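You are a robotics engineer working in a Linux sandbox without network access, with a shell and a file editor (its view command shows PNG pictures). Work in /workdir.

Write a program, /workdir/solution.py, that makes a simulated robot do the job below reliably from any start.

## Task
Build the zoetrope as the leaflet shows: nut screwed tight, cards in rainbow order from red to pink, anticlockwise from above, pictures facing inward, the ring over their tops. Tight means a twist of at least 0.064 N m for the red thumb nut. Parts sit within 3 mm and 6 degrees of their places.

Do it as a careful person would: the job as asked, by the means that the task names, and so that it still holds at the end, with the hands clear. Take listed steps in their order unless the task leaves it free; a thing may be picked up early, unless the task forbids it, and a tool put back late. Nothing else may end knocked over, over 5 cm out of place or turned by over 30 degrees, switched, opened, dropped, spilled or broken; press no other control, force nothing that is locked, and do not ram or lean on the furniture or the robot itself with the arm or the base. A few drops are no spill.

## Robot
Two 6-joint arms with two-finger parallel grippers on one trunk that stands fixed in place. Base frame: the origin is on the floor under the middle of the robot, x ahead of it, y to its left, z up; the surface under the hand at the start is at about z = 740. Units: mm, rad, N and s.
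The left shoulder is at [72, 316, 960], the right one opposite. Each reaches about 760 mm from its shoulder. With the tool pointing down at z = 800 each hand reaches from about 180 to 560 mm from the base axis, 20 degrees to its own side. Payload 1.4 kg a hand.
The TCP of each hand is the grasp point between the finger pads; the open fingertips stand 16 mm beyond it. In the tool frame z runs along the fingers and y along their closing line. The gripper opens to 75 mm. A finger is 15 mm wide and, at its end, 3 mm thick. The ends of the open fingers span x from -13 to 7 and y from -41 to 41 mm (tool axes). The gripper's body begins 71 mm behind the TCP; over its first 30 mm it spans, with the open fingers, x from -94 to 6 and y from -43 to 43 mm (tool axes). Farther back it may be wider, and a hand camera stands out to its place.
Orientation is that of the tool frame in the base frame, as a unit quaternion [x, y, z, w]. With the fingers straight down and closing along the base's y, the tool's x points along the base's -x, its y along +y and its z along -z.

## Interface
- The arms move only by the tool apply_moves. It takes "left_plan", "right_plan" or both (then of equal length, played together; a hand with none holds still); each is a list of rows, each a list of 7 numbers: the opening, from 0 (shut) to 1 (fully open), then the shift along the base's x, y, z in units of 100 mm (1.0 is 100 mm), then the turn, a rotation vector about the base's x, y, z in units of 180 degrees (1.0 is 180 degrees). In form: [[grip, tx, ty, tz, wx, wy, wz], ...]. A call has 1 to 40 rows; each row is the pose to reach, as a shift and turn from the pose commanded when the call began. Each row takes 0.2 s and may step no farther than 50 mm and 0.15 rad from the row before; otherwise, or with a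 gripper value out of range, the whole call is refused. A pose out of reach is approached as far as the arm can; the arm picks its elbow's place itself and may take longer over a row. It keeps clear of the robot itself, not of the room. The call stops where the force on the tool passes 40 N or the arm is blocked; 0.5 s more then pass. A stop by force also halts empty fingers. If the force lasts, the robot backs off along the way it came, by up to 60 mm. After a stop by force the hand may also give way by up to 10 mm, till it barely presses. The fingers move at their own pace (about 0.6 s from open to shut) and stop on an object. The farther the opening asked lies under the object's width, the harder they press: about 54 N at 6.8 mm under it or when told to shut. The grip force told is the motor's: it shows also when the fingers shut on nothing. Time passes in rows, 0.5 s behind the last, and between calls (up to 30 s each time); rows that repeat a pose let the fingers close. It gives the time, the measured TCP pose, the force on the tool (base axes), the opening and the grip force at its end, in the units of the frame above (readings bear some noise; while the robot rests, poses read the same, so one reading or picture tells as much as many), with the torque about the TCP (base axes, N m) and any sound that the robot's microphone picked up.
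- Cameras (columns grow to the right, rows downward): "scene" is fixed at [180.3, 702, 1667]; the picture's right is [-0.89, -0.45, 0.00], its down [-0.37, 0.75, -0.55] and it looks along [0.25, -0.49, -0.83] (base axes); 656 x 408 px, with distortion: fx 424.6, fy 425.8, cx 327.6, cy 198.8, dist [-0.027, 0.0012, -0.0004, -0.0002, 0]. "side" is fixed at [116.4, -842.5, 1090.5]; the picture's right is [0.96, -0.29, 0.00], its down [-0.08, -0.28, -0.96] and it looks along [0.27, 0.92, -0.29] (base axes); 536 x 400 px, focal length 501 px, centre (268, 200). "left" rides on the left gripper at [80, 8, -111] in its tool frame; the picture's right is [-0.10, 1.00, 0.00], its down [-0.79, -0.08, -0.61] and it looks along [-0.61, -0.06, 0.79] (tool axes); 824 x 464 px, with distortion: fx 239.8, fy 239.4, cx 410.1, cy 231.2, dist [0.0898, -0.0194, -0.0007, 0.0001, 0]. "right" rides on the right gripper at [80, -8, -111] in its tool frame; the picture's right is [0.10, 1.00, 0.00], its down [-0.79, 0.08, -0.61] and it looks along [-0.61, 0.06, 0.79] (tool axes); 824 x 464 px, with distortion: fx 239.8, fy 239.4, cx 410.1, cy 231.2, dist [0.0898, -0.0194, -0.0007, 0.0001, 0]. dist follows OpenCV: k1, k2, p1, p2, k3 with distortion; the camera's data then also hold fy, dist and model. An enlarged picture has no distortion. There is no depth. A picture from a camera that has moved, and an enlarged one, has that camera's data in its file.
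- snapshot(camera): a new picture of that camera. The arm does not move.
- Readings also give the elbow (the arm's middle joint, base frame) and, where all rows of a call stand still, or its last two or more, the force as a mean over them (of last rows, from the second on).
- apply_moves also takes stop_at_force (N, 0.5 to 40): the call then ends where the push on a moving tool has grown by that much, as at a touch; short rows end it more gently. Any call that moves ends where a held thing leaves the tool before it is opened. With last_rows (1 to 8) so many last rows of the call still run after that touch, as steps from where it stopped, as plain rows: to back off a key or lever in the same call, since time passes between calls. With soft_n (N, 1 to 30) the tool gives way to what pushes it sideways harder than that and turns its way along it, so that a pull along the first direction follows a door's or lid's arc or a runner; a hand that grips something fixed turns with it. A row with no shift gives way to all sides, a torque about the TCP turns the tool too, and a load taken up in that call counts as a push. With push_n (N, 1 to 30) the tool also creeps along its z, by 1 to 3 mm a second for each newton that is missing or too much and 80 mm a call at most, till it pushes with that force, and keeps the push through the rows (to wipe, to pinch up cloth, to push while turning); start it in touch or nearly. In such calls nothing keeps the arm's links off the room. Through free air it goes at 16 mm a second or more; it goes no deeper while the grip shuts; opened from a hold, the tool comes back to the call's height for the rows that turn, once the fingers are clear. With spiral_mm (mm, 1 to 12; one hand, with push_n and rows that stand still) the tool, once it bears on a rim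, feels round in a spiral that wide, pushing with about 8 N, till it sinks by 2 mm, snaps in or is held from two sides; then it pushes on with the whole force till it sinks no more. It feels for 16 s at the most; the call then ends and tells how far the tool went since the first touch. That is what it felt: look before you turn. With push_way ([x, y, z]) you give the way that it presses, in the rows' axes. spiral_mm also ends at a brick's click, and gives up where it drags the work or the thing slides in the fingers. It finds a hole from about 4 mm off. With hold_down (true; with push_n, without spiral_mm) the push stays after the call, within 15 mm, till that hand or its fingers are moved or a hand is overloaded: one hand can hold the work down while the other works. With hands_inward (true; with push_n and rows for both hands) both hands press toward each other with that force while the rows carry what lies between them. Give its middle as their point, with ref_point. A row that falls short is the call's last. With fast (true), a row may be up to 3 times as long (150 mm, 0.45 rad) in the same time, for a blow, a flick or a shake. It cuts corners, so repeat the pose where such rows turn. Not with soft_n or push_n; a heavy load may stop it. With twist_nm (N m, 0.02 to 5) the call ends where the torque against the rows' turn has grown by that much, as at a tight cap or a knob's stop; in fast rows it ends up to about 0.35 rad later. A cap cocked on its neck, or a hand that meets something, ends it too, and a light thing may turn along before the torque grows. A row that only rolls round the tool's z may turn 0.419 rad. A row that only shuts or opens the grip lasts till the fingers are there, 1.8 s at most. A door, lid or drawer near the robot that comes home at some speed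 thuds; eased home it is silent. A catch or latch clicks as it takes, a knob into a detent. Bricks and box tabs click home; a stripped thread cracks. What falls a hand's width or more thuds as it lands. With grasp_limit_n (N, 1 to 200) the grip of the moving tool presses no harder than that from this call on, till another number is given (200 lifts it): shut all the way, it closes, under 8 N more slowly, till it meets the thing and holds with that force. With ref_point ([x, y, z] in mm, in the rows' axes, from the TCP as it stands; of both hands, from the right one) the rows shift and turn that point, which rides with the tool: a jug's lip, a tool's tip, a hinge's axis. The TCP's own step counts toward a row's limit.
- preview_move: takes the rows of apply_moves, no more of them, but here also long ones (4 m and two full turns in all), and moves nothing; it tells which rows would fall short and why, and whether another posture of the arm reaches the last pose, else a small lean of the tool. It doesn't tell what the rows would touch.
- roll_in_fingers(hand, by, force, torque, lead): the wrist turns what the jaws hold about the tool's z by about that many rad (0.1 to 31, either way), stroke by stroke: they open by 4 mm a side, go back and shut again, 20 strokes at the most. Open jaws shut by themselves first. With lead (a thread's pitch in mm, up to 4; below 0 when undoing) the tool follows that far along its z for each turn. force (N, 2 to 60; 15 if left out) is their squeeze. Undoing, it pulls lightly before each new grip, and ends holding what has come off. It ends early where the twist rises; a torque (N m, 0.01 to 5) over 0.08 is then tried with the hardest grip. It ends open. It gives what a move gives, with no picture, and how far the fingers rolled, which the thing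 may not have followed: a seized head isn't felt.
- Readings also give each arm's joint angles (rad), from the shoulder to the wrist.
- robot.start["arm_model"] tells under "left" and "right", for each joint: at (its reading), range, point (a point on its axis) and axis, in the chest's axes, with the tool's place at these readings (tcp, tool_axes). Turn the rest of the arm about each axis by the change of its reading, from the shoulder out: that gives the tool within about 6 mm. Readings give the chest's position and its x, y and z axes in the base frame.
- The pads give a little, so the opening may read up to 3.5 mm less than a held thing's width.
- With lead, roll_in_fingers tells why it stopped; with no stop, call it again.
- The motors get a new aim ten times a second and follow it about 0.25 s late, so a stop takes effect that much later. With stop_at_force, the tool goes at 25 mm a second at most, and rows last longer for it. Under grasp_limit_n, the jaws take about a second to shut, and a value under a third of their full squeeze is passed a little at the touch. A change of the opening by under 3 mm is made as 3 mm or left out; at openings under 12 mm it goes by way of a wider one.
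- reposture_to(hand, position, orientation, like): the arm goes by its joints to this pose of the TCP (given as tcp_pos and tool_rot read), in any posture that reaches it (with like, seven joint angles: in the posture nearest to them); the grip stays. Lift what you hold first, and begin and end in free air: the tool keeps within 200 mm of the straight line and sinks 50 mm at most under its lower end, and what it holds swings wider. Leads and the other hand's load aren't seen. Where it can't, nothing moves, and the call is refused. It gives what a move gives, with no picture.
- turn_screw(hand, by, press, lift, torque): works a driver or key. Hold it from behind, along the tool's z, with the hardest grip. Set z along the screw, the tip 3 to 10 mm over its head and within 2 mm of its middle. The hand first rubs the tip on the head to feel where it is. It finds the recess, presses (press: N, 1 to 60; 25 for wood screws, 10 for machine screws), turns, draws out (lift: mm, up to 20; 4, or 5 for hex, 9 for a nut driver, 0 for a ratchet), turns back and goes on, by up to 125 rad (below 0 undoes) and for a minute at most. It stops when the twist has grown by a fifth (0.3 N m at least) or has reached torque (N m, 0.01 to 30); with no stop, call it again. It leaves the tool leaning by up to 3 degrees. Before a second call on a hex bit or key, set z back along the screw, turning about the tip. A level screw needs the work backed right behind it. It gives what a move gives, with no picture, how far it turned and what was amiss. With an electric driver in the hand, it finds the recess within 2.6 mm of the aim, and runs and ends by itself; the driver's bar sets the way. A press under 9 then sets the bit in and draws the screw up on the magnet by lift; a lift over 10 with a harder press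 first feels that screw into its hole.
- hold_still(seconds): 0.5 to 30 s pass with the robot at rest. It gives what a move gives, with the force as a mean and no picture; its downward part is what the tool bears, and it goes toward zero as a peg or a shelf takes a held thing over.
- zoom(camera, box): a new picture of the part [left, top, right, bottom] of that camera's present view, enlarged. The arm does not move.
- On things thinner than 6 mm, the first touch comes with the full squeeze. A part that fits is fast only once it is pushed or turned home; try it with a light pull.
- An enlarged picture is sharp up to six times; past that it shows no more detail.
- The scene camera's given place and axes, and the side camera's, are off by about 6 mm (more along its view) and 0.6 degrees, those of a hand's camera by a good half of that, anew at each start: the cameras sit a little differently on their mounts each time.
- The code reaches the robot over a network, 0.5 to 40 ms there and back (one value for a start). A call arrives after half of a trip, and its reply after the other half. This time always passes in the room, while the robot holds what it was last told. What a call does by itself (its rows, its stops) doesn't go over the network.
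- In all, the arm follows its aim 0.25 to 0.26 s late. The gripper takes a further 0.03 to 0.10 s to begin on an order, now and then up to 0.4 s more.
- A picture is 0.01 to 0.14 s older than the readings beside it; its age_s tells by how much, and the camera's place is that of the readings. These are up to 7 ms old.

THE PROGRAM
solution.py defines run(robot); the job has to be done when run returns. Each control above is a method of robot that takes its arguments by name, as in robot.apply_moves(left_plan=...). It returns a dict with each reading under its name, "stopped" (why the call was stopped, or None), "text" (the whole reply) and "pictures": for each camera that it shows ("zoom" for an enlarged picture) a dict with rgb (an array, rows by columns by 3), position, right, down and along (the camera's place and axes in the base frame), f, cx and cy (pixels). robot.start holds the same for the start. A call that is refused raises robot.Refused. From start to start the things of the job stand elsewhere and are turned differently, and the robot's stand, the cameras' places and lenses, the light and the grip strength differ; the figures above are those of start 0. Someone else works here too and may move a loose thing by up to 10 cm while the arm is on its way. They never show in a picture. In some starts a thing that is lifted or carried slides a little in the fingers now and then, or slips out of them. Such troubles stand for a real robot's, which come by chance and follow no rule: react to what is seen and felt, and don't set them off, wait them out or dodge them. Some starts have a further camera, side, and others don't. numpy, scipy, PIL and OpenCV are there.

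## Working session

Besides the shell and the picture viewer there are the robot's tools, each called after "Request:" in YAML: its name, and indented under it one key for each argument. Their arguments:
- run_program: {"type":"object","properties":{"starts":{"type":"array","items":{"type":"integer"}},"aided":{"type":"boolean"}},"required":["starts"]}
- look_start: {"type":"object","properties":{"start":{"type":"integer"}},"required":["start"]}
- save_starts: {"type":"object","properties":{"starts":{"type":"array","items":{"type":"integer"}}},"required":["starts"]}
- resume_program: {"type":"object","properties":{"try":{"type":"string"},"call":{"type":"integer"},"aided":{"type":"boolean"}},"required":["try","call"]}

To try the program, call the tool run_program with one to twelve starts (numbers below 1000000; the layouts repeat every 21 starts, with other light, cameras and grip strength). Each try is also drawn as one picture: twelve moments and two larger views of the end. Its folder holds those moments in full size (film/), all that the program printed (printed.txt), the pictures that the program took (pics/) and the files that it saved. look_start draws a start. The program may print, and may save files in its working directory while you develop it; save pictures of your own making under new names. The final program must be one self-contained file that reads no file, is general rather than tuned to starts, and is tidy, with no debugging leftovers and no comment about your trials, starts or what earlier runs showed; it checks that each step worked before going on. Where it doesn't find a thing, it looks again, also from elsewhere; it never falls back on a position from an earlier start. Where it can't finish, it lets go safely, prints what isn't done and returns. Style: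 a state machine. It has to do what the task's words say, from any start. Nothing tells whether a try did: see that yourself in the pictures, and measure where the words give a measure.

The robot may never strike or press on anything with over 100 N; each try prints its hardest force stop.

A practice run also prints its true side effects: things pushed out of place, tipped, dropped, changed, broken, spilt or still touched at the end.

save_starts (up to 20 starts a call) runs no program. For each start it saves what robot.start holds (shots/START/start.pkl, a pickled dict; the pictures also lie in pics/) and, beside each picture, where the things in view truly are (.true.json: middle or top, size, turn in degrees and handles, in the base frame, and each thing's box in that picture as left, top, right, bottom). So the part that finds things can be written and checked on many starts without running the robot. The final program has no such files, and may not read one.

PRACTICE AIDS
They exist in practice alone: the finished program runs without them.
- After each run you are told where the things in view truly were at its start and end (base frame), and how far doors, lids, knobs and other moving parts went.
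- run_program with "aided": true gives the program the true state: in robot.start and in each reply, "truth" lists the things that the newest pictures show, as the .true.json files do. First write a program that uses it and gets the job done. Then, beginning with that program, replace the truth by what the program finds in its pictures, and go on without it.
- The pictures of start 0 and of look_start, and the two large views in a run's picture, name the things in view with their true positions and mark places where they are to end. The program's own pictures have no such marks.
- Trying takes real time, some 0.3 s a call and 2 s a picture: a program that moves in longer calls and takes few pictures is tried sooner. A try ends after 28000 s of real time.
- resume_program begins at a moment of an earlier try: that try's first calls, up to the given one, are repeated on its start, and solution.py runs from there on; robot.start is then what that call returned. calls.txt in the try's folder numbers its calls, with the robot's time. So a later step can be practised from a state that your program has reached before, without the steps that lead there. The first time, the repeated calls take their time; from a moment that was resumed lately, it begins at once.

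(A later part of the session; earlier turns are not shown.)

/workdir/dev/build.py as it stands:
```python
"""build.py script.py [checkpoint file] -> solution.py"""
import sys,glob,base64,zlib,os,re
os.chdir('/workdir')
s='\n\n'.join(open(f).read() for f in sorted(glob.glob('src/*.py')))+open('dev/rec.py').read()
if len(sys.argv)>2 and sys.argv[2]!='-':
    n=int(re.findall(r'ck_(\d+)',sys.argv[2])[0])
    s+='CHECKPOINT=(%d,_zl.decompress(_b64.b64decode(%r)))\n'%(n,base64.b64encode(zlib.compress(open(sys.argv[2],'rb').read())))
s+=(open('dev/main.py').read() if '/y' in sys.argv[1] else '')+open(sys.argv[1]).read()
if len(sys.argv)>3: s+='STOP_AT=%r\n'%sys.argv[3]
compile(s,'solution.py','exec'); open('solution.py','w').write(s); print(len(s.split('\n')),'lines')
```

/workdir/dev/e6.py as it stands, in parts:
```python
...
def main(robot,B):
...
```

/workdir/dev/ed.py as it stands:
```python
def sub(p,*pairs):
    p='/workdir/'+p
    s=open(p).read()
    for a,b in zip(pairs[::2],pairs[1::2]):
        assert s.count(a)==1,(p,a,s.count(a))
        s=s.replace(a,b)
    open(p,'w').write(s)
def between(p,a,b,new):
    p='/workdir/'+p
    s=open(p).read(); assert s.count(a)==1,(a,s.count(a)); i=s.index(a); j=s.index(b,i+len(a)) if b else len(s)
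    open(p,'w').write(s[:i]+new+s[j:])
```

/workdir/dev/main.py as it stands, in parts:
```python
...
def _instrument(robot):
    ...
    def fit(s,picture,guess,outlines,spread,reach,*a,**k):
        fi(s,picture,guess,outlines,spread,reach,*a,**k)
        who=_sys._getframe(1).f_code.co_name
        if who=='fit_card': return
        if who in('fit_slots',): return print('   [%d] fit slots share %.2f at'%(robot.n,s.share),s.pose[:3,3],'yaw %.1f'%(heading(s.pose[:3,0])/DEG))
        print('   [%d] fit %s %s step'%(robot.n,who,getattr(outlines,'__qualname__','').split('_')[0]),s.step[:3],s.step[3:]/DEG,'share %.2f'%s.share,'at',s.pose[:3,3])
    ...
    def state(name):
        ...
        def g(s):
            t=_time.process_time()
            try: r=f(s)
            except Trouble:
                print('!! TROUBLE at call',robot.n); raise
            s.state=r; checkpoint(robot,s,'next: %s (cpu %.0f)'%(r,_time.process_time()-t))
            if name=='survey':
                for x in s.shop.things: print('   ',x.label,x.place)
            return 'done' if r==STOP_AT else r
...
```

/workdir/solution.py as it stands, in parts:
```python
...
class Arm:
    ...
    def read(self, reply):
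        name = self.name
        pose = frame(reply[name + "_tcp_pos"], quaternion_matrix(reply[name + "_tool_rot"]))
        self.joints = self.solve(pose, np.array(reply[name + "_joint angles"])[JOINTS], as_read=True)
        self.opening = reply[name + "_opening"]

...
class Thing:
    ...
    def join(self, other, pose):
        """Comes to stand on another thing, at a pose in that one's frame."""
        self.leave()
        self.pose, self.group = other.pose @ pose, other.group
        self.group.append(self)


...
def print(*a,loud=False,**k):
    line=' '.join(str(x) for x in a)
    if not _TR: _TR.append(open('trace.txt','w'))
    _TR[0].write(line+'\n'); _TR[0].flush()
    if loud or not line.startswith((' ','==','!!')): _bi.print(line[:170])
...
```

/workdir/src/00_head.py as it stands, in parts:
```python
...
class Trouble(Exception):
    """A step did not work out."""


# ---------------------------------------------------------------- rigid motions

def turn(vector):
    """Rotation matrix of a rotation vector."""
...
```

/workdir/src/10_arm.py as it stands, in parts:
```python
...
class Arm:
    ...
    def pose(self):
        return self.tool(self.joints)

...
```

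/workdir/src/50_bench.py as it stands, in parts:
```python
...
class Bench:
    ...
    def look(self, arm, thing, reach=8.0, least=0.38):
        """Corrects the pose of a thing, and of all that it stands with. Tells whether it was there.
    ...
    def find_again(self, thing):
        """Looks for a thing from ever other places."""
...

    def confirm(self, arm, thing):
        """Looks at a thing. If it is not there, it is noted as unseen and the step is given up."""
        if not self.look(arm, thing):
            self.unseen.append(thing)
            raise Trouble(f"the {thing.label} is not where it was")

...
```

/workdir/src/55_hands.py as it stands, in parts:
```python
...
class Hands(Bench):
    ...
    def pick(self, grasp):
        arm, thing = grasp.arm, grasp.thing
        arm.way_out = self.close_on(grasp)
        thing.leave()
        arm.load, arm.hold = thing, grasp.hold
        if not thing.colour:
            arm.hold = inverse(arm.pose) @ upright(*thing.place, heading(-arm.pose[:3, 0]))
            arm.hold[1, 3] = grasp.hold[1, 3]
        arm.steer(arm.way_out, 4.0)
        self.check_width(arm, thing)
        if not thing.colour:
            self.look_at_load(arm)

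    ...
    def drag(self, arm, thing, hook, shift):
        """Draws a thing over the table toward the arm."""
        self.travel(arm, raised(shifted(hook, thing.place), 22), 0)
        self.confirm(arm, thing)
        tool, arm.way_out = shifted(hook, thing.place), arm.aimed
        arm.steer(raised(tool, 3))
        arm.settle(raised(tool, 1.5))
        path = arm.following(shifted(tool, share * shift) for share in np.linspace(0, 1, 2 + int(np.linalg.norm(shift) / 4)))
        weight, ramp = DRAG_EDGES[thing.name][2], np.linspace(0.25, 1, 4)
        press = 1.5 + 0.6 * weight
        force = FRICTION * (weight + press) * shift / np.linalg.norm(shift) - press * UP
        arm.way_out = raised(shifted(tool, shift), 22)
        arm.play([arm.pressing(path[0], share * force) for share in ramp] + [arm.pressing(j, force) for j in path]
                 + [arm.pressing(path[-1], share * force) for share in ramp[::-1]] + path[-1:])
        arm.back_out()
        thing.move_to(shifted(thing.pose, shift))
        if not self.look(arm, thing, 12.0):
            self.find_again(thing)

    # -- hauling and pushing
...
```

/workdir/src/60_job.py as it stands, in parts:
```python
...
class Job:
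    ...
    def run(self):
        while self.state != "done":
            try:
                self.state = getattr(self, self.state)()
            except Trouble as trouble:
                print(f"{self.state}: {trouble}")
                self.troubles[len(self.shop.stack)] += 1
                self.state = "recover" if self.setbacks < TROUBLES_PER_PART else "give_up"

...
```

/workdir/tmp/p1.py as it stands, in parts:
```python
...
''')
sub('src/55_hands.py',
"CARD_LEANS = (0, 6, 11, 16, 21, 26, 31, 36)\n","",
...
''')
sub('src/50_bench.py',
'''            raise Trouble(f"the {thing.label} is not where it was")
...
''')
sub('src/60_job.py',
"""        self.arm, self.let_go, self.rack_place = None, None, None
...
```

```bash
cd /workdir; nproc; free -g | head -2; df -h . | tail -1; python3 - <<'E'
import sys; sys.path.insert(0,'dev')
from ed import *
sub('src/50_bench.py','''    def confirm(self, arm, thing):
''','''    def follow(self, arm, thing, reach=8.0):
        """Looks at a thing that the hand has just left, and if it does not show from there, from elsewhere."""
        if not self.look(arm, thing, reach):
            self.find_again(thing)

    def confirm(self, arm, thing):
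''')
sub('src/55_hands.py','''        if not thing.colour:
            self.confirm(arm, thing)
''','''        if not thing.colour:
            self.follow(arm, thing)
''','''        if not self.look(arm, thing, 12.0):
            self.find_again(thing)
''','''        self.follow(arm, thing, 12.0)
''')
sub('src/00_head.py','''    """A step did not work out."""
''','''    """A step did not work out."""


# A fit or a plan that has nothing to go on ends in a ValueError.
MISHAPS = (Trouble, ValueError)
''')
sub('src/60_job.py','''            except Trouble as trouble:
                print(f"{self.state}: {trouble}")''','''            except MISHAPS as trouble:
                print(f"{self.state}: {trouble}")''','''            except Trouble as trouble:
                print(f"give_up: {trouble}")''','''            except MISHAPS as trouble:
                print(f"give_up: {trouble}")''')
sub('dev/main.py','''            except Trouble:
                print('!! TROUBLE at call',robot.n); raise''','''            except Trouble:
                print('!! TROUBLE at call',robot.n); raise
            except ValueError:
                import traceback
                print('!! VALUEERROR at call',robot.n,traceback.format_exc()); raise''')
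E
python3 -c "import numpy as np; print(np.__version__, np.linalg.LinAlgError.__mro__)"
cat > dev/final.py <<'E'
"""final.py -> solution.py from the sources alone"""
import glob,os
os.chdir('/workdir')
s='\n\n\n'.join(open(f).read().strip('\n') for f in sorted(glob.glob('src/*.py')))+'\n'
compile(s,'solution.py','exec'); open('solution.py','w').write(s); print(s.count('\n'),'lines')
E
cat src/40_calibration.py; timeout 500 python3 -u dev/fake.py 0,3 -q
```

```text
2
               total        used        free      shared  buff/cache   available
Mem:               3           0           3           0           0           3
/dev/vda        252G  2.6G   79G   4% /
2.3.5 (<class 'numpy.linalg.LinAlgError'>, <class 'ValueError'>, <class 'Exception'>, <class 'BaseException'>, <class 'object'>)
# ---------------------------------------------------------------- calibration

# How far a single view may stray from the calibrated arm.
VIEW_SPREAD = np.r_[[0.7] * 3, [0.15 * DEG] * 3]
ROUND_PARTS = {"stand": 1, "turntable": 1, "ring": 1, "nut": 1, "collar": 2}


class Adjustment:
    """Fits both arms' faults and the things' places on the table to many pictures at once."""

    def __init__(self, arms, pictures):
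        self.arms, self.pictures = arms, pictures
        self.strays = np.zeros((len(pictures), 6))
        self.slopes = [self.fault_slopes(picture) for picture in pictures]

    @staticmethod
    def camera(picture, faults=None):
        return picture.arm.tool(picture.joints, faults) @ picture.arm.camera_in_tool(faults)

    def fault_slopes(self, picture):
        back, size = inverse(self.camera(picture)), FAULT_SPREAD * 0.01
        moved = [back @ self.camera(picture, picture.arm.faults + change) for change in np.diag(size)]
        return np.array([difference(np.eye(4), pose) for pose in moved]).T / size

    def relocate(self):
        for picture, stray in zip(self.pictures, self.strays):
            picture.locate()
            picture.pose = picture.pose @ nudge(stray)

    def improve(self, things, sightings, tolerance):
        """One step of robust least squares on sightings given as (picture, thing, sighting)."""
        count = len(FAULT_SPREAD)
        spread = np.r_[np.tile(FAULT_SPREAD, 2), np.tile(VIEW_SPREAD, len(self.pictures)),
                       np.ravel([(100, 100, 0.1 if thing.name == "rack" else 1e-4) for thing in things])]
        state = np.r_[self.arms[0].faults, self.arms[1].faults, self.strays.ravel(), np.zeros(3 * len(things))]
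        matrix, vector = np.diag(1 / spread ** 2), state / spread ** 2
        first_thing = 2 * count + self.strays.size
        for view, index, sighting in sightings:
            picture = self.pictures[view]
            in_camera = inverse(picture.pose) @ things[index].pose
            a, b = sighting.normal_equations(in_camera, tolerance)
            by_camera = -into_frame(in_camera)
            slopes = np.c_[by_camera @ self.slopes[view], by_camera, np.eye(6)[:, [0, 1, 5]]]
            terms = np.r_[self.arms.index(picture.arm) * count + np.arange(count),
                          2 * count + 6 * view + np.arange(6), first_thing + 3 * index + np.arange(3)]
            matrix[np.ix_(terms, terms)] += slopes.T @ a @ slopes
            vector[terms] += slopes.T @ b
        state = state - np.linalg.solve(matrix, vector)
        self.arms[0].faults, self.arms[1].faults = state[:count], state[count:2 * count]
        self.strays = state[2 * count:first_thing].reshape(-1, 6)
        for thing, (x, y, yaw) in zip(things, state[first_thing:].reshape(-1, 3)):
            thing.pose = thing.pose @ upright(x, y, 0, yaw)
        self.relocate()

    def fit_edges(self, things, reaches):
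        """Tells, for each thing, how many of its edge points were met."""
        for reach in reaches:
            sightings = []
            for (view, picture), (index, thing) in itertools.product(enumerate(self.pictures), enumerate(things)):
                sighting = Sighting.of_edges(picture, inverse(picture.pose) @ thing.pose, thing.kind.outlines, reach)
                if len(sighting.points) >= max(6, 0.4 * sighting.expected):
                    sightings.append((view, index, sighting))
            for tolerance in (reach / 1.5, reach / 3):
                self.improve(things, sightings, tolerance)
        hits = np.zeros(len(things))
        for view, index, sighting in sightings:
            hits[index] += sighting.hits(inverse(self.pictures[view].pose) @ things[index].pose, 1.0)
        return hits


def clusters(spots, radius):
    """Middles and weights of the groups among (place, score) pairs, the best first."""
    spots, groups = list(spots), []
    while spots:
        places, weights = np.array([p for p, _ in spots]), np.array([s for _, s in spots]) ** 3
        near = np.linalg.norm(places[:, None] - places, axis=-1) < radius
        members = near[np.argmax(near @ weights)]
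        groups.append((np.average(places[members], 0, weights[members]), weights[members].sum()))
        spots = [spot for spot, taken in zip(spots, members) if not taken]
    return groups


def find_racks(charts, stand):
    """The long wooden bars."""
    weights = [chart.shown * chart.steepness for chart in charts]
    votes = [is_made_of("wood", chart.tones) * 1.0 - is_made_of("table", chart.tones) for chart in charts]
    evidence = (sum(w * v for w, v in zip(weights, votes)) / (sum(weights) + 0.05)).astype(np.float32)
    evidence[np.linalg.norm(GRID - stand.place, axis=-1) < 75] = -1
    span = np.arange(-54, 55) * CELL
    angles, scores = np.arange(0, 180, 3) * DEG, []
    for angle in angles:
        along = np.abs(span[:, None] * math.cos(angle) + span * math.sin(angle))
        across = np.abs(span * math.cos(angle) - span[:, None] * math.sin(angle))
        inside, rim = (along < 135) & (across < 25), (along < 155) & (across < 40)
        kernel = (inside * 2.0 - rim) / inside.sum()
        scores.append(cv2.filter2D(evidence, -1, kernel.astype(np.float32), borderType=cv2.BORDER_CONSTANT))
    best, turned = np.max(scores, 0), np.argmax(scores, 0)
    racks = []
    while len(racks) < 2 and best.max() > 0.5:
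        index = np.unravel_index(best.argmax(), best.shape)
        racks.append(Thing("rack", upright(*GRID[index][:2], TABLE, angles[turned[index]])))
        local = np.abs(carry(inverse(racks[-1].pose), GRID))
        best[(local[..., 0] < 220) & (local[..., 1] < 50)] = 0
    return racks


def calibrate(arms, pictures):
    """Calibrates both arms on the things that the pictures show, and returns those things."""
    adjustment = Adjustment(arms, pictures)
    charts = [Chart(picture) for picture in pictures]
    things, sightings = [], []
    for name in ("stand", "turntable", "ring", "nut"):
        spots = [(view, *spot) for view, chart in enumerate(charts) for spot in chart.find(KINDS[name], 0.4)[:1]]
        for middle, _ in clusters([spot[1:] for spot in spots], 90)[:1]:
            sightings += [(view, len(things), Sighting.of_middle(pictures[view], pictures[view].pixel_of(place)))
                          for view, place, _ in spots if apart(place, middle) < 130]
            things.append(Thing(name, upright(*middle[:2])))
    for tolerance in (40, 25, 15, 10, 7, 5, 4):
        adjustment.improve(things, sightings, tolerance)
    adjustment.fit_edges(things, (14, 9, 6))
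    charts, things = [Chart(picture) for picture in pictures], []
    for name, count in ROUND_PARTS.items():
        spots = [spot for chart in charts for spot in chart.find(KINDS[name], 0.55)]
        things += [Thing(name, upright(*middle[:2])) for middle, _ in clusters(spots, 20)[:count]]
    if things and things[0].name == "stand":
        things += find_racks(charts, things[0])
    hits = adjustment.fit_edges(things, (8, 5, 3, 2))
    for arm in arms:
        arm.note_pitch()
    return [thing for thing, count in zip(things, hits) if count >= 12]


def calibrate_fingers(arm, picture):
    """Finds where the camera sits against the fingers."""
    fit = Fit(picture, np.eye(4), finger_outlines(picture.opening), [3.0] * 3 + [1e-4] * 3, 6, None,
              arm.camera_in_tool())
    if fit.share > 0.4:
        arm.camera_shift = arm.camera_shift - fit.pose[:3, 3]
    return fit.share > 0.4
0 OK 21s cpu, 233 calls 597s: 
3 OK 54s cpu, 245 calls 633s: 
```

```bash
cd /workdir; python3 - <<'E'
import sys; sys.path.insert(0,'dev')
from ed import *
sub('src/40_calibration.py','''        arm.camera_shift = arm.camera_shift - fit.pose[:3, 3]
    return fit.share > 0.4
''','''        arm.camera_shift = arm.camera_shift - fit.pose[:3, 3]
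''')
E
grep -n "calibrate_fingers" src/*.py dev/*.py | head; python3 dev/build.py dev/main.py
```

```text
src/40_calibration.py:133:def calibrate_fingers(arm, picture):
src/50_bench.py:116:                    calibrate_fingers(arm, arm.close_up(carry(arm.pose, box_corners((-20, 8), (-62, 62), (-45, 28)))))
2845 lines
```

Request:
run_program:
  starts: [42,65,27,50,80,51]

```text
start 42: the program ran to its end; ended at 823 s after 621 calls; force stops 0; side effects: none; picture: runs/048_start42/film.png
truly, at the start (base frame, mm): spindle stand middle [438.0, 203.0, 797.0], turned 95.0 degrees; brass collar middle [349.0, 91.0, 746.0], turned 175.0 degrees; brass collar middle [573.0, 270.0, 746.0], turned 45.0 degrees; slotted turntable middle [531.0, -40.0, 760.0], turned -79.0 degrees; red picture card middle [380.0, 351.0, 788.0], turned 106.0 degrees; orange picture card middle [533.0, 417.0, 788.0], turned 98.0 degrees; yellow picture card middle [344.0, 478.0, 788.0], turned 106.0 degrees; green picture card middle [516.0, 547.0, 788.0], turned 98.0 degrees; teal picture card middle [542.0, 351.0, 788.0], turned 98.0 degrees; blue picture card middle [326.0, 541.0, 788.0], turned 106.0 degrees; purple picture card middle [524.0, 482.0, 788.0], turned 98.0 degrees; pink picture card middle [362.0, 414.0, 788.0], turned 106.0 degrees; black rim ring middle [381.0, -277.0, 748.0], turned 42.0 degrees; red thumb nut middle [542.0, 161.0, 747.0], turned 49.0 degrees; card rack middle [355.0, 446.0, 749.0], turned -74.0 degrees; card rack middle [530.0, 450.0, 749.0], turned -82.0 degrees
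truly, at the end (base frame, mm): spindle stand middle [381.0, 97.0, 797.0], turned 73.0 degrees; brass collar middle [381.0, 97.0, 786.0], turned -169.0 degrees; brass collar middle [381.0, 97.0, 838.0], turned 10.0 degrees; slotted turntable middle [381.0, 97.0, 812.0], turned -61.0 degrees; red picture card middle [446.0, 79.0, 838.0], turned 74.0 degrees; orange picture card middle [440.0, 130.0, 838.0], turned 119.0 degrees; yellow picture card middle [400.0, 163.0, 838.0], turned 164.0 degrees; green picture card middle [348.0, 157.0, 838.0], turned -151.0 degrees; teal picture card middle [315.0, 117.0, 838.0], turned -106.0 degrees; blue picture card middle [322.0, 66.0, 838.0], turned -61.0 degrees; purple picture card middle [361.0, 32.0, 838.0], turned -16.0 degrees; pink picture card middle [413.0, 38.0, 838.0], turned 29.0 degrees; black rim ring middle [382.0, 98.0, 877.0], turned 30.0 degrees; red thumb nut middle [381.0, 97.0, 852.0], turned -72.0 degrees; card rack middle [354.0, 446.0, 749.0], turned -74.0 degrees; rinsing cup middle [525.0, -660.0, 765.0], turned -90.0 degrees
place_stand: the collar is not where it was
The zoetrope is built.

start 65: the program ran to its end; ended at 921 s after 740 calls; force stops 0; side effects: none; picture: runs/048_start65/film.png
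truly, at the start (base frame, mm): spindle stand middle [543.0, 139.0, 797.0], turned -139.0 degrees; brass collar middle [462.0, 300.0, 746.0], turned 103.0 degrees; brass collar middle [326.0, 187.0, 746.0], turned 147.0 degrees; slotted turntable middle [517.0, -122.0, 760.0], turned -99.0 degrees; red picture card middle [316.0, 268.0, 788.0], turned 96.0 degrees; orange picture card middle [585.0, 361.0, 788.0], turned 94.0 degrees; yellow picture card middle [302.0, 400.0, 788.0], turned 96.0 degrees; green picture card middle [576.0, 493.0, 788.0], turned 94.0 degrees; teal picture card middle [590.0, 296.0, 788.0], turned 94.0 degrees; blue picture card middle [294.0, 465.0, 788.0], turned 96.0 degrees; purple picture card middle [581.0, 427.0, 788.0], turned 94.0 degrees; pink picture card middle [309.0, 334.0, 788.0], turned 96.0 degrees; black rim ring middle [397.0, -369.0, 748.0], turned 84.0 degrees; red thumb nut middle [384.0, 130.0, 747.0], turned 161.0 degrees; card rack middle [307.0, 367.0, 749.0], turned -84.0 degrees
truly, at the end (base frame, mm): spindle stand middle [380.0, 29.0, 797.0], turned -170.0 degrees; brass collar middle [379.0, 29.0, 838.0], turned 102.0 degrees; brass collar middle [379.0, 29.0, 786.0], turned 125.0 degrees; slotted turntable middle [380.0, 29.0, 812.0], turned -36.0 degrees; red picture card middle [419.0, 84.0, 838.0], turned 144.0 degrees; orange picture card middle [369.0, 96.0, 838.0], turned -171.0 degrees; yellow picture card middle [324.0, 69.0, 838.0], turned -126.0 degrees; green picture card middle [312.0, 19.0, 838.0], turned -81.0 degrees; teal picture card middle [340.0, -26.0, 838.0], turned -36.0 degrees; blue picture card middle [391.0, -38.0, 838.0], turned 9.0 degrees; purple picture card middle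 [435.0, -10.0, 838.0], turned 54.0 degrees; pink picture card middle [447.0, 40.0, 838.0], turned 99.0 degrees; black rim ring middle [379.0, 31.0, 877.0], turned 124.0 degrees; red thumb nut middle [380.0, 29.0, 852.0], turned 140.0 degrees; card rack middle [307.0, 367.0, 749.0], turned -84.0 degrees; rinsing cup middle [525.0, -710.0, 765.0], turned -90.0 degrees
The zoetrope is built.

start 27: the program ran to its end; ended at 397 s after 423 calls; force stops 0; side effects: none; picture: runs/048_start27/film.png
truly, at the start (base frame, mm): spindle stand middle [521.0, 53.0, 797.0], turned -99.0 degrees; brass collar middle [383.0, 201.0, 746.0], turned 81.0 degrees; brass collar middle [676.0, -275.0, 746.0], turned 158.0 degrees; slotted turntable middle [559.0, -115.0, 760.0], turned -89.0 degrees; red picture card middle [464.0, 314.0, 788.0], turned 108.0 degrees; orange picture card middle [561.0, 323.0, 788.0], turned 94.0 degrees; yellow picture card middle [424.0, 440.0, 788.0], turned 108.0 degrees; green picture card middle [551.0, 455.0, 788.0], turned 94.0 degrees; teal picture card middle [566.0, 258.0, 788.0], turned 94.0 degrees; blue picture card middle [404.0, 503.0, 788.0], turned 108.0 degrees; purple picture card middle [556.0, 389.0, 788.0], turned 94.0 degrees; pink picture card middle [444.0, 377.0, 788.0], turned 108.0 degrees; black rim ring middle [475.0, -351.0, 748.0], turned 4.0 degrees; red thumb nut middle [415.0, 77.0, 747.0], turned -90.0 degrees; card rack middle [435.0, 409.0, 749.0], turned -72.0 degrees; card rack middle [560.0, 356.0, 749.0], turned -86.0 degrees
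truly, at the end (base frame, mm): spindle stand middle [420.0, 67.0, 797.0], turned -105.0 degrees; brass collar middle [420.0, 67.0, 786.0], turned 65.0 degrees; brass collar middle [676.0, -275.0, 746.0], turned 158.0 degrees; slotted turntable middle [420.0, 66.0, 812.0], turned -64.0 degrees; red picture card middle [464.0, 314.0, 788.0], turned 108.0 degrees; orange picture card middle [561.0, 323.0, 788.0], turned 94.0 degrees; yellow picture card middle [424.0, 440.0, 788.0], turned 108.0 degrees; green picture card middle [551.0, 455.0, 788.0], turned 94.0 degrees; teal picture card middle [566.0, 258.0, 788.0], turned 94.0 degrees; blue picture card middle [404.0, 503.0, 788.0], turned 108.0 degrees; purple picture card middle [556.0, 389.0, 788.0], turned 94.0 degrees; pink picture card middle [444.0, 377.0, 788.0], turned 108.0 degrees; black rim ring middle [475.0, -351.0, 748.0], turned 4.0 degrees; red thumb nut middle [476.0, 170.0, 747.0], turned -94.0 degrees; card rack middle [435.0, 409.0, 749.0], turned -72.0 degrees; card rack middle [560.0, 356.0, 749.0], turned -86.0 degrees
mount_turntable: the turntable does not sit well in the fingers
mount_turntable: the turntable does not sit well in the fingers
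mount_turntable: the turntable does not sit well in the fingers
mount_turntable: the right arm was stopped: stopped in row 13 (right hand): the held thing left the tool; the commanded pose is now the measured one
find_part: the turntable is not to be seen
find_part: the turntable is not to be seen
find_part: the turntable is not to be seen
find_part: the turntable is not to be seen
Not done: the step 'find_part' and those after it.

start 50: the program ran to its end; ended at 932 s after 704 calls; force stops 0; side effects: none; picture: runs/048_start50/film.png
truly, at the start (base frame, mm): spindle stand middle [489.0, 120.0, 797.0], turned 77.0 degrees; brass collar middle [656.0, 23.0, 746.0], turned -11.0 degrees; brass collar middle [359.0, -103.0, 746.0], turned -33.0 degrees; slotted turntable middle [477.0, -68.0, 760.0], turned -93.0 degrees; red picture card middle [386.0, 248.0, 788.0], turned 95.0 degrees; orange picture card middle [586.0, 324.0, 788.0], turned 114.0 degrees; yellow picture card middle [376.0, 379.0, 788.0], turned 95.0 degrees; green picture card middle [533.0, 445.0, 788.0], turned 114.0 degrees; teal picture card middle [612.0, 264.0, 788.0], turned 114.0 degrees; blue picture card middle [370.0, 445.0, 788.0], turned 95.0 degrees; purple picture card middle [559.0, 385.0, 788.0], turned 114.0 degrees; pink picture card middle [381.0, 313.0, 788.0], turned 95.0 degrees; black rim ring middle [468.0, -329.0, 748.0], turned 59.0 degrees; red thumb nut middle [452.0, 236.0, 747.0], turned 98.0 degrees; card rack middle [380.0, 346.0, 749.0], turned -85.0 degrees
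truly, at the end (base frame, mm): spindle stand middle [360.0, 59.0, 797.0], turned 50.0 degrees; brass collar middle [360.0, 59.0, 838.0], turned -4.0 degrees; brass collar middle [360.0, 59.0, 786.0], turned 29.0 degrees; slotted turntable middle [360.0, 59.0, 812.0], turned -51.0 degrees; red picture card middle [402.0, 6.0, 838.0], turned 39.0 degrees; orange picture card middle [428.0, 52.0, 838.0], turned 84.0 degrees; yellow picture card middle [413.0, 101.0, 838.0], turned 129.0 degrees; green picture card middle [367.0, 126.0, 838.0], turned 174.0 degrees; teal picture card middle [318.0, 111.0, 838.0], turned -141.0 degrees; blue picture card middle [293.0, 66.0, 838.0], turned -96.0 degrees; purple picture card middle [307.0, 17.0, 838.0], turned -51.0 degrees; pink picture card middle [352.0, -9.0, 838.0], turned -6.0 degrees; black rim ring middle [360.0, 60.0, 877.0], turned 73.0 degrees; red thumb nut middle [360.0, 59.0, 852.0], turned 117.0 degrees; card rack middle [380.0, 346.0, 749.0], turned -85.0 degrees; card rack middle [560.0, 356.0, 749.0], turned -66.0 degrees
insert_card: the blue card has slid in the fingers
The zoetrope is built.

start 80: the program ran to its end; ended at 899 s after 629 calls; force stops 0; side effects: none; picture: runs/048_start80/film.png
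truly, at the start (base frame, mm): spindle stand middle [518.0, 119.0, 797.0], turned -153.0 degrees; brass collar middle [447.0, -5.0, 746.0], turned 65.0 degrees; brass collar middle [649.0, 140.0, 746.0], turned 12.0 degrees; slotted turntable middle [614.0, -61.0, 760.0], turned -90.0 degrees; red picture card middle [451.0, 383.0, 788.0], turned 97.0 degrees; orange picture card middle [665.0, 433.0, 788.0], turned 116.0 degrees; yellow picture card middle [436.0, 514.0, 788.0], turned 97.0 degrees; green picture card middle [608.0, 552.0, 788.0], turned 116.0 degrees; teal picture card middle [693.0, 373.0, 788.0], turned 116.0 degrees; blue picture card middle [428.0, 580.0, 788.0], turned 97.0 degrees; purple picture card middle [636.0, 492.0, 788.0], turned 116.0 degrees; pink picture card middle [443.0, 449.0, 788.0], turned 97.0 degrees; black rim ring middle [536.0, -299.0, 748.0], turned 36.0 degrees; red thumb nut middle [385.0, 22.0, 747.0], turned -151.0 degrees; card rack middle [441.0, 482.0, 749.0], turned -83.0 degrees
truly, at the end (base frame, mm): spindle stand middle [402.0, 124.0, 797.0], turned -174.0 degrees; brass collar middle [402.0, 124.0, 786.0], turned 68.0 degrees; brass collar middle [403.0, 124.0, 838.0], turned -76.0 degrees; slotted turntable middle [402.0, 124.0, 812.0], turned -157.0 degrees; red picture card middle [340.0, 98.0, 838.0], turned -67.0 degrees; orange picture card middle [376.0, 60.0, 838.0], turned -22.0 degrees; yellow picture card middle [429.0, 62.0, 838.0], turned 23.0 degrees; green picture card middle [466.0, 99.0, 838.0], turned 68.0 degrees; teal picture card middle [465.0, 151.0, 838.0], turned 113.0 degrees; blue picture card middle [428.0, 187.0, 838.0], turned 158.0 degrees; purple picture card middle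 [376.0, 187.0, 838.0], turned -157.0 degrees; pink picture card middle [340.0, 150.0, 838.0], turned -112.0 degrees; black rim ring middle [536.0, -299.0, 748.0], turned 36.0 degrees; red thumb nut middle [402.0, 124.0, 852.0], turned -54.0 degrees; card rack middle [439.0, 482.0, 749.0], turned -83.0 degrees; card rack middle [532.0, 414.0, 749.0], turned -86.0 degrees
return_rack: the rack cannot be pushed back
return_rack: the rack cannot be pushed back
return_rack: the rack cannot be pushed back
return_rack: the rack cannot be pushed back
return_rack: the rack cannot be pushed back
return_rack: the rack cannot be pushed back
return_rack: the rack cannot be pushed back
return_rack: the rack cannot be pushed back
Not done: the step 'return_rack' and those after it.

start 51: the program ran to its end; ended at 990 s after 777 calls; force stops 0; side effects: none; picture: runs/048_start51/film.png
truly, at the start (base frame, mm): spindle stand middle [465.0, 68.0, 797.0], turned -94.0 degrees; brass collar middle [363.0, 47.0, 746.0], turned -36.0 degrees; brass collar middle [537.0, -49.0, 746.0], turned -118.0 degrees; slotted turntable middle [546.0, -172.0, 760.0], turned -104.0 degrees; red picture card middle [403.0, 228.0, 788.0], turned 89.0 degrees; orange picture card middle [578.0, 303.0, 788.0], turned 114.0 degrees; yellow picture card middle [406.0, 360.0, 788.0], turned 89.0 degrees; green picture card middle [525.0, 424.0, 788.0], turned 114.0 degrees; teal picture card middle [605.0, 243.0, 788.0], turned 114.0 degrees; blue picture card middle [407.0, 426.0, 788.0], turned 89.0 degrees; purple picture card middle [552.0, 364.0, 788.0], turned 114.0 degrees; pink picture card middle [404.0, 294.0, 788.0], turned 89.0 degrees; black rim ring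 middle [470.0, -358.0, 748.0], turned -93.0 degrees; red thumb nut middle [363.0, -156.0, 747.0], turned -171.0 degrees; card rack middle [407.0, 327.0, 749.0], turned -91.0 degrees; card rack middle [567.0, 334.0, 749.0], turned -66.0 degrees
truly, at the end (base frame, mm): spindle stand middle [359.0, 42.0, 797.0], turned -130.0 degrees; brass collar middle [359.0, 43.0, 786.0], turned -83.0 degrees; brass collar middle [360.0, 43.0, 838.0], turned -78.0 degrees; slotted turntable middle [359.0, 43.0, 812.0], turned -52.0 degrees; red picture card middle [401.0, -11.0, 838.0], turned 38.0 degrees; orange picture card middle [427.0, 35.0, 838.0], turned 83.0 degrees; yellow picture card middle [413.0, 85.0, 838.0], turned 128.0 degrees; green picture card middle [368.0, 110.0, 838.0], turned 173.0 degrees; teal picture card middle [318.0, 97.0, 838.0], turned -142.0 degrees; blue picture card middle [293.0, 51.0, 838.0], turned -97.0 degrees; purple picture card middle [306.0, 2.0, 838.0], turned -52.0 degrees; pink picture card middle [352.0, -24.0, 838.0], turned -7.0 degrees; black rim ring middle [361.0, 42.0, 877.0], turned -59.0 degrees; red thumb nut middle [359.0, 42.0, 852.0], turned 145.0 degrees; card rack middle [406.0, 327.0, 749.0], turned -91.0 degrees; card rack middle [552.0, 336.0, 749.0], turned -69.0 degrees
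The zoetrope is built.
```

```bash
cd /workdir; grep -n "mount_turntable (cpu" runs/048_start27/trace.txt | head -2; awk '/next: mount_turntable/{f=1} f' runs/048_start27/trace.txt | cut -c1-170 | head -120
```

```text
54:== checkpoint 127 t=181 next: mount_turntable (cpu 0)
60:== checkpoint 142 t=204 next: mount_turntable (cpu 0)
== checkpoint 127 t=181 next: mount_turntable (cpu 0)
 [127 t=181] pick(right turntable tilt20 lean0)
   [132] fit look turntable step [ 1.31 -1.69  0.97] [-0.08  0.14 -0.  ] share 1.00 at [ 555.98 -109.33  740.97]
   [140] fit look_at_load turntable step [-2.26 -0.21 -5.79] [ 0.09 -4.65 -0.  ] share 0.29 at [ 552.2  -110.56  759.66]
!! TROUBLE at call 140
mount_turntable: the turntable does not sit well in the fingers
== checkpoint 142 t=204 next: mount_turntable (cpu 0)
 [143 t=209] hover(0.81, 120.0, [0 0])
   [145] fit look_at_load turntable step [-2.66  0.46  0.15] [ 0.    0.26 -0.  ] share 0.07 at [330.73 144.12 872.47]
!! TROUBLE at call 145
mount_turntable: the turntable does not sit well in the fingers
 [146 t=213] find_again(stand)
   [151] fit look stand step [0. 0. 0.] [0. 0. 0.] share 0.00 at [414.55  70.15 740.  ]
   [152] fit look stand step [0. 0. 0.] [0. 0. 0.] share 0.00 at [414.86  70.   740.  ]
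   [153] fit look stand step [0. 0. 0.] [0. 0. 0.] share 0.00 at [414.86  70.   740.  ]
   [154] fit look stand step [ 9.88 12.15  0.38] [-0.01  0.   -0.  ] share 0.03 at [585.41 278.78 740.38]
   [157] fit look stand step [0. 0. 0.] [0. 0. 0.] share 0.00 at [414.55  70.15 740.  ]
   [158] fit look stand step [0. 0. 0.] [0. 0. 0.] share 0.00 at [415.5  70.  740. ]
   [159] fit look stand step [0. 0. 0.] [0. 0. 0.] share 0.00 at [415.5  70.  740. ]
   [160] fit look stand step [12.14 16.25  0.53] [-0.01  0.01 -0.  ] share 0.09 at [590.55 275.27 740.53]
   [161] fit look stand step [0. 0. 0.] [0. 0. 0.] share 0.00 at [442.68 331.09 740.  ]
   [164] fit look stand step [0. 0. 0.] [0. 0. 0.] share 0.00 at [414.55  70.15 740.  ]
   [165] fit look stand step [0. 0. 0.] [0. 0. 0.] share 0.00 at [414.86  70.   740.  ]
   [166] fit look stand step [0. 0. 0.] [0. 0. 0.] share 0.00 at [414.86  70.   740.  ]
   [167] fit look stand step [0. 0. 0.] [0. 0. 0.] share 0.00 at [561.   274.58 740.  ]
   [168] fit look stand step [0. 0. 0.] [0. 0. 0.] share 0.00 at [558.45 279.49 740.  ]
   [171] fit look stand step [ 0.8   0.74 -1.58] [-0.03  0.02 -0.  ] share 1.00 at [415.62  70.34 738.42]
 [171 t=236] find_again(nut)
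   [174] fit look nut step [1.04 0.04 0.36] [-0.01 -0.03  0.  ] share 0.70 at [468.35 175.74 740.36]
 [174 t=238] find_again(ring)
   [177] fit look ring step [ 5.66 -4.14 -4.65] [-0.03  0.11 -0.  ] share 0.98 at [ 480.84 -350.08  735.35]
 [177 t=242] find_again(collar)
   [180] fit look collar step [ 2.18 -4.19 -2.86] [ 0.05  0.06 -0.  ] share 1.00 at [ 677.63 -269.38  737.14]
== checkpoint 180 t=245 next: mount_turntable (cpu 5)
 [182 t=256] hover(0.81, 120.0, [0 0])
   [184] fit look_at_load turntable step [-2.04 -0.07 -8.26] [ 0.01 -3.15  0.  ] share 0.29 at [333.19 142.56 864.11]
!! TROUBLE at call 184
mount_turntable: the turntable does not sit well in the fingers
== checkpoint 185 t=260 next: mount_turntable (cpu 0)
   [call 186] STOPPED stopped in row 13 (right hand): the held thing left the tool; the commanded pose is now the measured one
!! TROUBLE at call 186
mount_turntable: the right arm was stopped: stopped in row 13 (right hand): the held thing left the tool; the commanded pose is now the measured one
== checkpoint 187 t=265 next: find_part (cpu 0)
   [193] fit height_on_spindle turntable step [-2.13  1.63  4.41] [-0.01  0.06  0.  ] share 1.00 at [413.52  71.98 794.83]
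  [193] take_in -> False lag [-3.27 -0.12  3.67]
 [193 t=278] find_again(turntable)
   [196] fit look turntable step [-1.79  5.63 -0.23] [ 0.01  0.07 -0.  ] share 0.06 at [409.63  71.98 739.77]
   [197] fit look turntable step [-7.12 -3.18  0.31] [-0.01  0.02 -0.  ] share 0.14 at [427.92  45.34 740.31]
   [198] fit look turntable step [ 1.52 24.98 -0.25] [0.03 0.01 0.  ] share 0.21 at [459.48  32.63 739.75]
   [199] fit look turntable step [0. 0. 0.] [0. 0. 0.] share 0.00 at [771.87 198.36 740.  ]
   [200] fit look turntable step [  4.21 -11.5    0.88] [0.02 0.05 0.  ] share 0.14 at [786.87 -64.81 740.88]
   [201] fit look turntable step [ 11.24 -16.85   0.63] [ 0.   -0.03 -0.  ] share 0.21 at [800.62 -59.22 740.63]
   [202] fit look turntable step [ 1.09 -0.12  0.  ] [0. 0. 0.] share 0.04 at [ 731.19 -203.2   740.  ]
   [205] fit look turntable step [-5.02  3.16 -0.05] [ 0. -0. -0.] share 0.04 at [409.17  67.94 739.95]
   [206] fit look turntable step [  3.49 -34.22   1.87] [-0.01 -0.02 -0.  ] share 0.29 at [455.42  31.04 741.87]
   [207] fit look turntable step [  7.37 -19.42   0.8 ] [-0.03 -0.01  0.  ] share 0.22 at [454.11  52.84 740.8 ]
   [208] fit look turntable step [ 6.02 14.73 -0.55] [-0.  0. -0.] share 0.17 at [788.78 129.76 739.45]
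   [209] fit look turntable step [ 6.06 14.59 -0.58] [ 0.01 -0.   -0.  ] share 0.17 at [788.9  129.69 739.42]
   [210] fit look turntable step [  5.78 -22.01  -0.35] [ 0.45 -0.32 -0.  ] share 0.21 at [793.52 -79.45 739.65]
   [211] fit look turntable step [  5.   -25.59   0.73] [-0.07  0.06  0.  ] share 0.26 at [802.83 -78.   740.73]
   [214] fit look turntable step [-4.32  8.93  0.39] [ 0.01 -0.01 -0.  ] share 0.07 at [405.5   72.45 740.39]
   [215] fit look turntable step [ -6.04 -17.77  -0.12] [0.06 0.03 0.  ] share 0.20 at [441.56  44.84 739.88]
   [216] fit look turntable step [ 16.62 -10.69   1.12] [-0.08 -0.03  0.  ] share 0.26 at [453.23  67.23 741.12]
   [217] fit look turntable step [0. 0. 0.] [0. 0. 0.] share 0.00 at [640.04 315.57 740.  ]
   [218] fit look turntable step [ 2.7  -5.19 -0.9 ] [0.09 0.02 0.  ] share 0.08 at [787.27  80.5  739.1 ]
   [219] fit look turntable step [ 1.43 -1.69  1.36] [ 0.16 -0.24  0.  ] share 0.10 at [783.87  82.02 741.36]
   [222] fit look turntable step [14.27 -4.32  0.02] [ 0.01  0.01 -0.  ] share 0.14 at [427.94  76.65 740.02]
   [223] fit look turntable step [0.26 2.01 1.49] [0.01 0.01 0.  ] share 0.24 at [446.51  50.55 741.49]
   [224] fit look turntable step [-5.54 14.98  1.95] [0.03 0.01 0.  ] share 0.26 at [446.36  50.86 741.95]
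   [225] fit look turntable step [0. 0. 0.] [0. 0. 0.] share 0.00 at [587.  327.3 740. ]
   [226] fit look turntable step [-4.26 -5.88  0.24] [-0.  0.  0.] share 0.03 at [766.84 -71.31 740.24]
   [227] fit look turntable step [ -0.23 -10.44   0.48] [-0.01  0.01  0.  ] share 0.07 at [781.46 -68.69 740.48]
   [228] fit look turntable step [ 1.49 -8.17 -0.44] [-0.1   0.06  0.  ] share 0.08 at [800.72 149.07 739.56]
   [229] fit look turntable step [ 2.93 -9.29 -1.34] [-0.07  0.13  0.  ] share 0.11 at [802.52 149.33 738.66]
   [230] fit look turntable step [23.75 -5.18 -0.43] [0.08 0.1  0.  ] share 0.10 at [ 790.49 -189.95  739.57]
   [231] fit look turntable step [25.03 -3.91 -0.32] [0.04 0.09 0.  ] share 0.08 at [ 790.46 -188.14  739.68]
   [234] fit look turntable step [ 0.99 -1.84 -0.03] [0. 0. 0.] share 0.04 at [416.94  68.8  739.97]
   [235] fit look turntable step [  0.81 -20.19   0.27] [-0.04  0.03  0.  ] share 0.27 at [448.81   8.74 740.27]
   [236] fit look turntable step [ 0.4  25.98 -0.33] [ 0.03 -0.06 -0.  ] share 0.21 at [442.4    3.94 739.67]
   [237] fit look turntable step [ 5.76 -4.88  0.21] [ 0. -0. -0.] share 0.07 at [780.95 -65.46 740.21]
   [238] fit look turntable step [  5.35 -13.1    1.05] [-0.   0.1 -0. ] share 0.15 at [792.69 -73.62 741.05]
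   [239] fit look turntable step [-0.68  4.04 -0.25] [-0.01  0.01 -0.  ] share 0.04 at [ 762.65 -228.55  739.75]
   [242] fit look turntable step [-9.02  7.53 -0.08] [-0.01  0.   -0.  ] share 0.13 at [403.24  68.08 739.92]
   [243] fit look turntable step [-13.62  14.02  -0.14] [ 0.03 -0.01 -0.  ] share 0.31 at [482.03  57.91 739.86]
   [244] fit look turntable step [-13.52  14.34  -0.1 ] [ 0.05 -0.04 -0.  ] share 0.31 at [482.13  57.96 739.9 ]
   [245] fit look turntable step [3.58 1.45 0.83] [-0.01 -0.06  0.  ] share 0.06 at [773.12 -35.64 740.83]
   [246] fit look turntable step [7.47 0.61 3.63] [ 0.19 -0.37  0.  ] share 0.15 at [791.12 -43.72 743.63]
   [247] fit look turntable step [ 21.57 -10.52   1.16] [-0.    0.01  0.  ] share 0.12 at [ 788.31 -190.16  741.16]
   [248] fit look turntable step [ 3.41 -0.76  1.03] [-0.2  0.1  0. ] share 0.10 at [ 768.68 -196.48  741.03]
!! TROUBLE at call 248
find_part: the turntable is not to be seen
== checkpoint 248 t=303 next: find_part (cpu 0)
   [251] fit height_on_spindle turntable step [-2.83  0.12  4.27] [-0.02  0.05  0.  ] share 1.00 at [412.82  70.47 794.69]
  [251] take_in -> False lag [-1.22 -0.49  3.74]
 [251 t=307] find_again(turntable)
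   [254] fit look turntable step [-3.48  3.99  1.23] [ 0.01 -0.   -0.  ] share 0.09 at [409.64  69.63 741.23]
   [255] fit look turntable step [  2.96 -26.14   0.89] [-0.04  0.01  0.  ] share 0.21 at [448.09  43.21 740.89]
   [256] fit look turntable step [ 2.59 26.44  1.78] [ 0.07 -0.07 -0.  ] share 0.30 at [459.28  35.15 741.78]
   [257] fit look turntable step [  4.5  -13.24   0.85] [0.04 0.01 0.  ] share 0.15 at [787.94 -64.94 740.85]
   [258] fit look turntable step [0. 0. 0.] [0. 0. 0.] share 0.00 at [775.68 199.98 740.  ]
   [259] fit look turntable step [  9.37 -20.52   0.75] [ 0.01 -0.04 -0.  ] share 0.21 at [801.28 -61.97 740.75]
   [260] fit look turntable step [-1.04 -5.72  0.25] [ 0.01 -0.   -0.  ] share 0.08 at [ 744.83 -209.54  740.25]
   [263] fit look turntable step [-4.6   3.41  0.12] [-0.01  0.   -0.  ] share 0.07 at [409.28  68.41 740.12]
   [264] fit look turntable step [ -9.73 -15.07   1.33] [-0.12 -0.02 -0.  ] share 0.21 at [432.17  34.77 741.33]
   [265] fit look turntable step [  7.65 -18.9    0.95] [-0.04 -0.01 -0.  ] share 0.25 at [453.92  53.41 740.95]
   [266] fit look turntable step [ 18.08 -14.67   1.22] [ 0.05 -0.02  0.  ] share 0.18 at [817.73 117.05 741.22]
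   [267] fit look turntable step [ 16.49 -14.6    1.82] [-0.07  0.21  0.  ] share 0.15 at [816.58 115.95 741.82]
   [268] fit look turntable step [-3.42 -8.54  0.83] [-0.01  0.08 -0.  ] share 0.12 at [777.78 -78.18 740.83]
   [269] fit look turntable step [-9.11 -6.52  0.9 ] [-0.06  0.05  0.  ] share 0.12 at [777.5  -77.97 740.9 ]
   [272] fit look turntable step [-1.67 11.61  1.31] [-0.01 -0.    0.  ] share 0.09 at [405.4   76.22 741.31]
   [273] fit look turntable step [ -6.28 -19.85   0.62] [-0.02  0.01  0.  ] share 0.22 at [442.89  43.23 740.62]
   [274] fit look turntable step [ 17.17 -10.25   0.82] [-0.04 -0.02  0.  ] share 0.19 at [453.96  67.27 740.82]
   [275] fit look turntable step [0. 0. 0.] [0. 0. 0.] share 0.00 at [637.16 319.18 740.  ]
   [276] fit look turntable step [ 2.58 -4.56  0.28] [-0.  0. -0.] share 0.05 at [786.06  80.42 740.28]
   [277] fit look turntable step [ 2.41 -4.14  0.42] [-0.02  0.   -0.  ] share 0.08 at [785.63  80.59 740.42]
   [280] fit look turntable step [-1.87  4.05  0.54] [-0.  0.  0.] share 0.09 at [410.71  70.83 740.54]
   [281] fit look turntable step [0.99 2.99 0.22] [0.01 0.   0.  ] share 0.24 at [446.51  49.16 740.22]
   [282] fit look turntable step [-3.49 17.02  1.88] [0.02 0.02 0.  ] share 0.26 at [446.09  50.6  741.88]
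   [283] fit look turntable step [0. 0. 0.] [0. 0. 0.] share 0.00 at [585.95 328.25 740.  ]
   [284] fit look turntable step [  6.69 -13.65   0.68] [-0.01  0.01  0.  ] share 0.06 at [781.06 -68.3  740.68]
```

```bash
cd /workdir; grep -n -A14 "haul(" runs/048_start80/trace.txt | cut -c1-170; grep -A16 "next: place_stand" runs/048_start80/trace.txt | head -20; tail -12 runs/048_start80/trace.txt | cut -c1-170; cat dev/lite.py; cat tmp/v.py
```

```text
183: [323 t=465] haul(left purple card tilt24 lean32, pose)
184-   [326] fit look rack step [ 1.35 -2.27 -0.16] [-0.01  0.02  0.13] share 1.00 at [668.9  444.99 739.84]
185-   [327] fit standing_card purple step [-2.53  2.87  0.18] [-0.73  0.3   0.17] share 0.69
186-   [339] fit look rack step [ 2.4  -1.28  1.02] [-0.01 -0.13  0.74] share 1.00 at [549.49 399.76 741.02]
187-== checkpoint 339 t=518 next: take_card (cpu 22)
188- [339 t=518] pick(left blue card tilt12 lean0)
189-   [342] fit look rack step [2.73 0.01 0.15] [-0.   0.   0.1] share 1.00 at [457.05 471.56 740.15]
190-   [343] fit standing_card blue step [-0.24  0.04  0.14] [-1.73 -0.06  0.19] share 0.93
191-== checkpoint 350 t=534 next: insert_card (cpu 2)
192-   [353] fit look_at_load blue step [ 0.99  0.27 -0.35] [-0.09 -0.08 -0.03] share 0.94
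193-   [354] fit look turntable step [-0.44  0.02  3.49] [-0.19  0.39  0.  ] share 1.00 at [406.21 111.94 795.49]
194-   [354] fit slots share 0.96 at [406.67 111.46 794.4 ] yaw -34.1
195- [355 t=547] aim_card(blue card, 0)
196-   [357] fit look_at_load blue step [ 0.23  0.26 -0.31] [ 0.26 -0.04 -0.02] share 0.89
197-   [358] fit look turntable step [0.61 0.44 3.18] [-0.26  0.48  0.  ] share 0.86 at [406.79 111.57 795.18]
== checkpoint 43 t=85 next: place_stand (cpu 13)
    stand [520.37 102.94 740.  ]
    turntable [608.91 -80.17 740.  ]
    ring [ 524.07 -315.69  740.  ]
    nut [384.59  11.31 740.  ]
    collar [445.63 -17.34 740.  ]
    collar [652.84 117.59 740.  ]
    rack [457.26 468.83 740.  ]
    rack [667.35 442.85 740.  ]
    red card [464.69 370.11 745.  ]
    pink card [459.74 435.93 745.  ]
    yellow card [454.78 501.74 745.  ]
    blue card [449.83 567.56 745.  ]
    teal card [706.63 351.98 745.  ]
    orange card [680.44 412.56 745.  ]
    purple card [654.25 473.14 745.  ]
    green card [628.06 533.72 745.  ]
!! TROUBLE at call 628
return_rack: the rack cannot be pushed back
== checkpoint 628 t=894 next: return_rack (cpu 0)
!! TROUBLE at call 628
return_rack: the rack cannot be pushed back
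== checkpoint 628 t=894 next: return_rack (cpu 0)
!! TROUBLE at call 628
return_rack: the rack cannot be pushed back
== checkpoint 628 t=894 next: return_rack (cpu 0)
!! TROUBLE at call 628
return_rack: the rack cannot be pushed back
Not done: the step 'return_rack' and those after it.
"""light replay: pictures on demand"""
import sys,re; sys.path.insert(0,'/workdir/dev')
from off import *
import off
class Run:
    def __init__(s,name):
        s.name=name; s.d='/workdir/runs/'+name
        s.st,s.log=pickle.load(open(s.d+'/calls.pkl','rb')); s.trace=open(s.d+'/trace.txt').read()
        files=[f for f in sorted(glob.glob(s.d+'/pics/*.png'),key=lambda f:int(os.path.basename(f).split('_')[0])) if not os.path.basename(f).startswith('000_')]
        ns=[i+1 for i,l in enumerate(s.log) if l[0] in('zoom','snapshot')]
        s.cks=sorted(int(f[-8:-4]) for f in glob.glob(s.d+'/ck_*.pkl'))
        first=int(re.search(r'\[(?:call )?(\d+)',s.trace)[1]); s.n0=0
        if s.cks and s.cks[-1]>len(s.log): s.n0=int(open(s.d+'/n0').read())
        s.files=dict(zip([n+s.n0 for n in ns],files[len(files)-len(ns):]))
    def job(s,n):
        ck=max(c for c in s.cks if c<n)
        return thaw(open(s.d+'/ck_%04d.pkl'%ck,'rb').read(),Fake(s.st))
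    def pic(s,n,job):
        name,kw,rep=s.log[n-1-s.n0]; arm=[a for a in job.shop.arms if a.name==kw['camera']][0]
        arm.read(next(l[2] for l in s.log[n-1-s.n0::-1] if l[0]=='apply_moves' and kw['camera']+'_plan' in l[1]))
        data=dict(rep['pictures']['zoom' if name=='zoom' else kw['camera']]); data['rgb']=cv2.imread(s.files[n])[...,::-1]
        return arm.placed(data)
    def calls(s,pattern): return [int(x) for x in re.findall(r'\[(\d+)\] '+pattern,s.trace)]
COL='(?:red|orange|yellow|green|teal|blue|purple|pink)'
import sys; sys.path.insert(0,'/workdir/dev')
from lite import *
R=Run(sys.argv[1]); ims=[]
for n in [int(x) for x in sys.argv[2].split(',')]:
    im=np.clip(cv2.imread(R.files[n])[...,::-1]*1.3,0,255).astype(np.uint8).copy(); cv2.putText(im,str(n),(5,25),0,0.9,(255,255,0),2); ims.append(im)
tile(ims,int(sys.argv[3]),size=(int(sys.argv[4]),int(sys.argv[4])))
```

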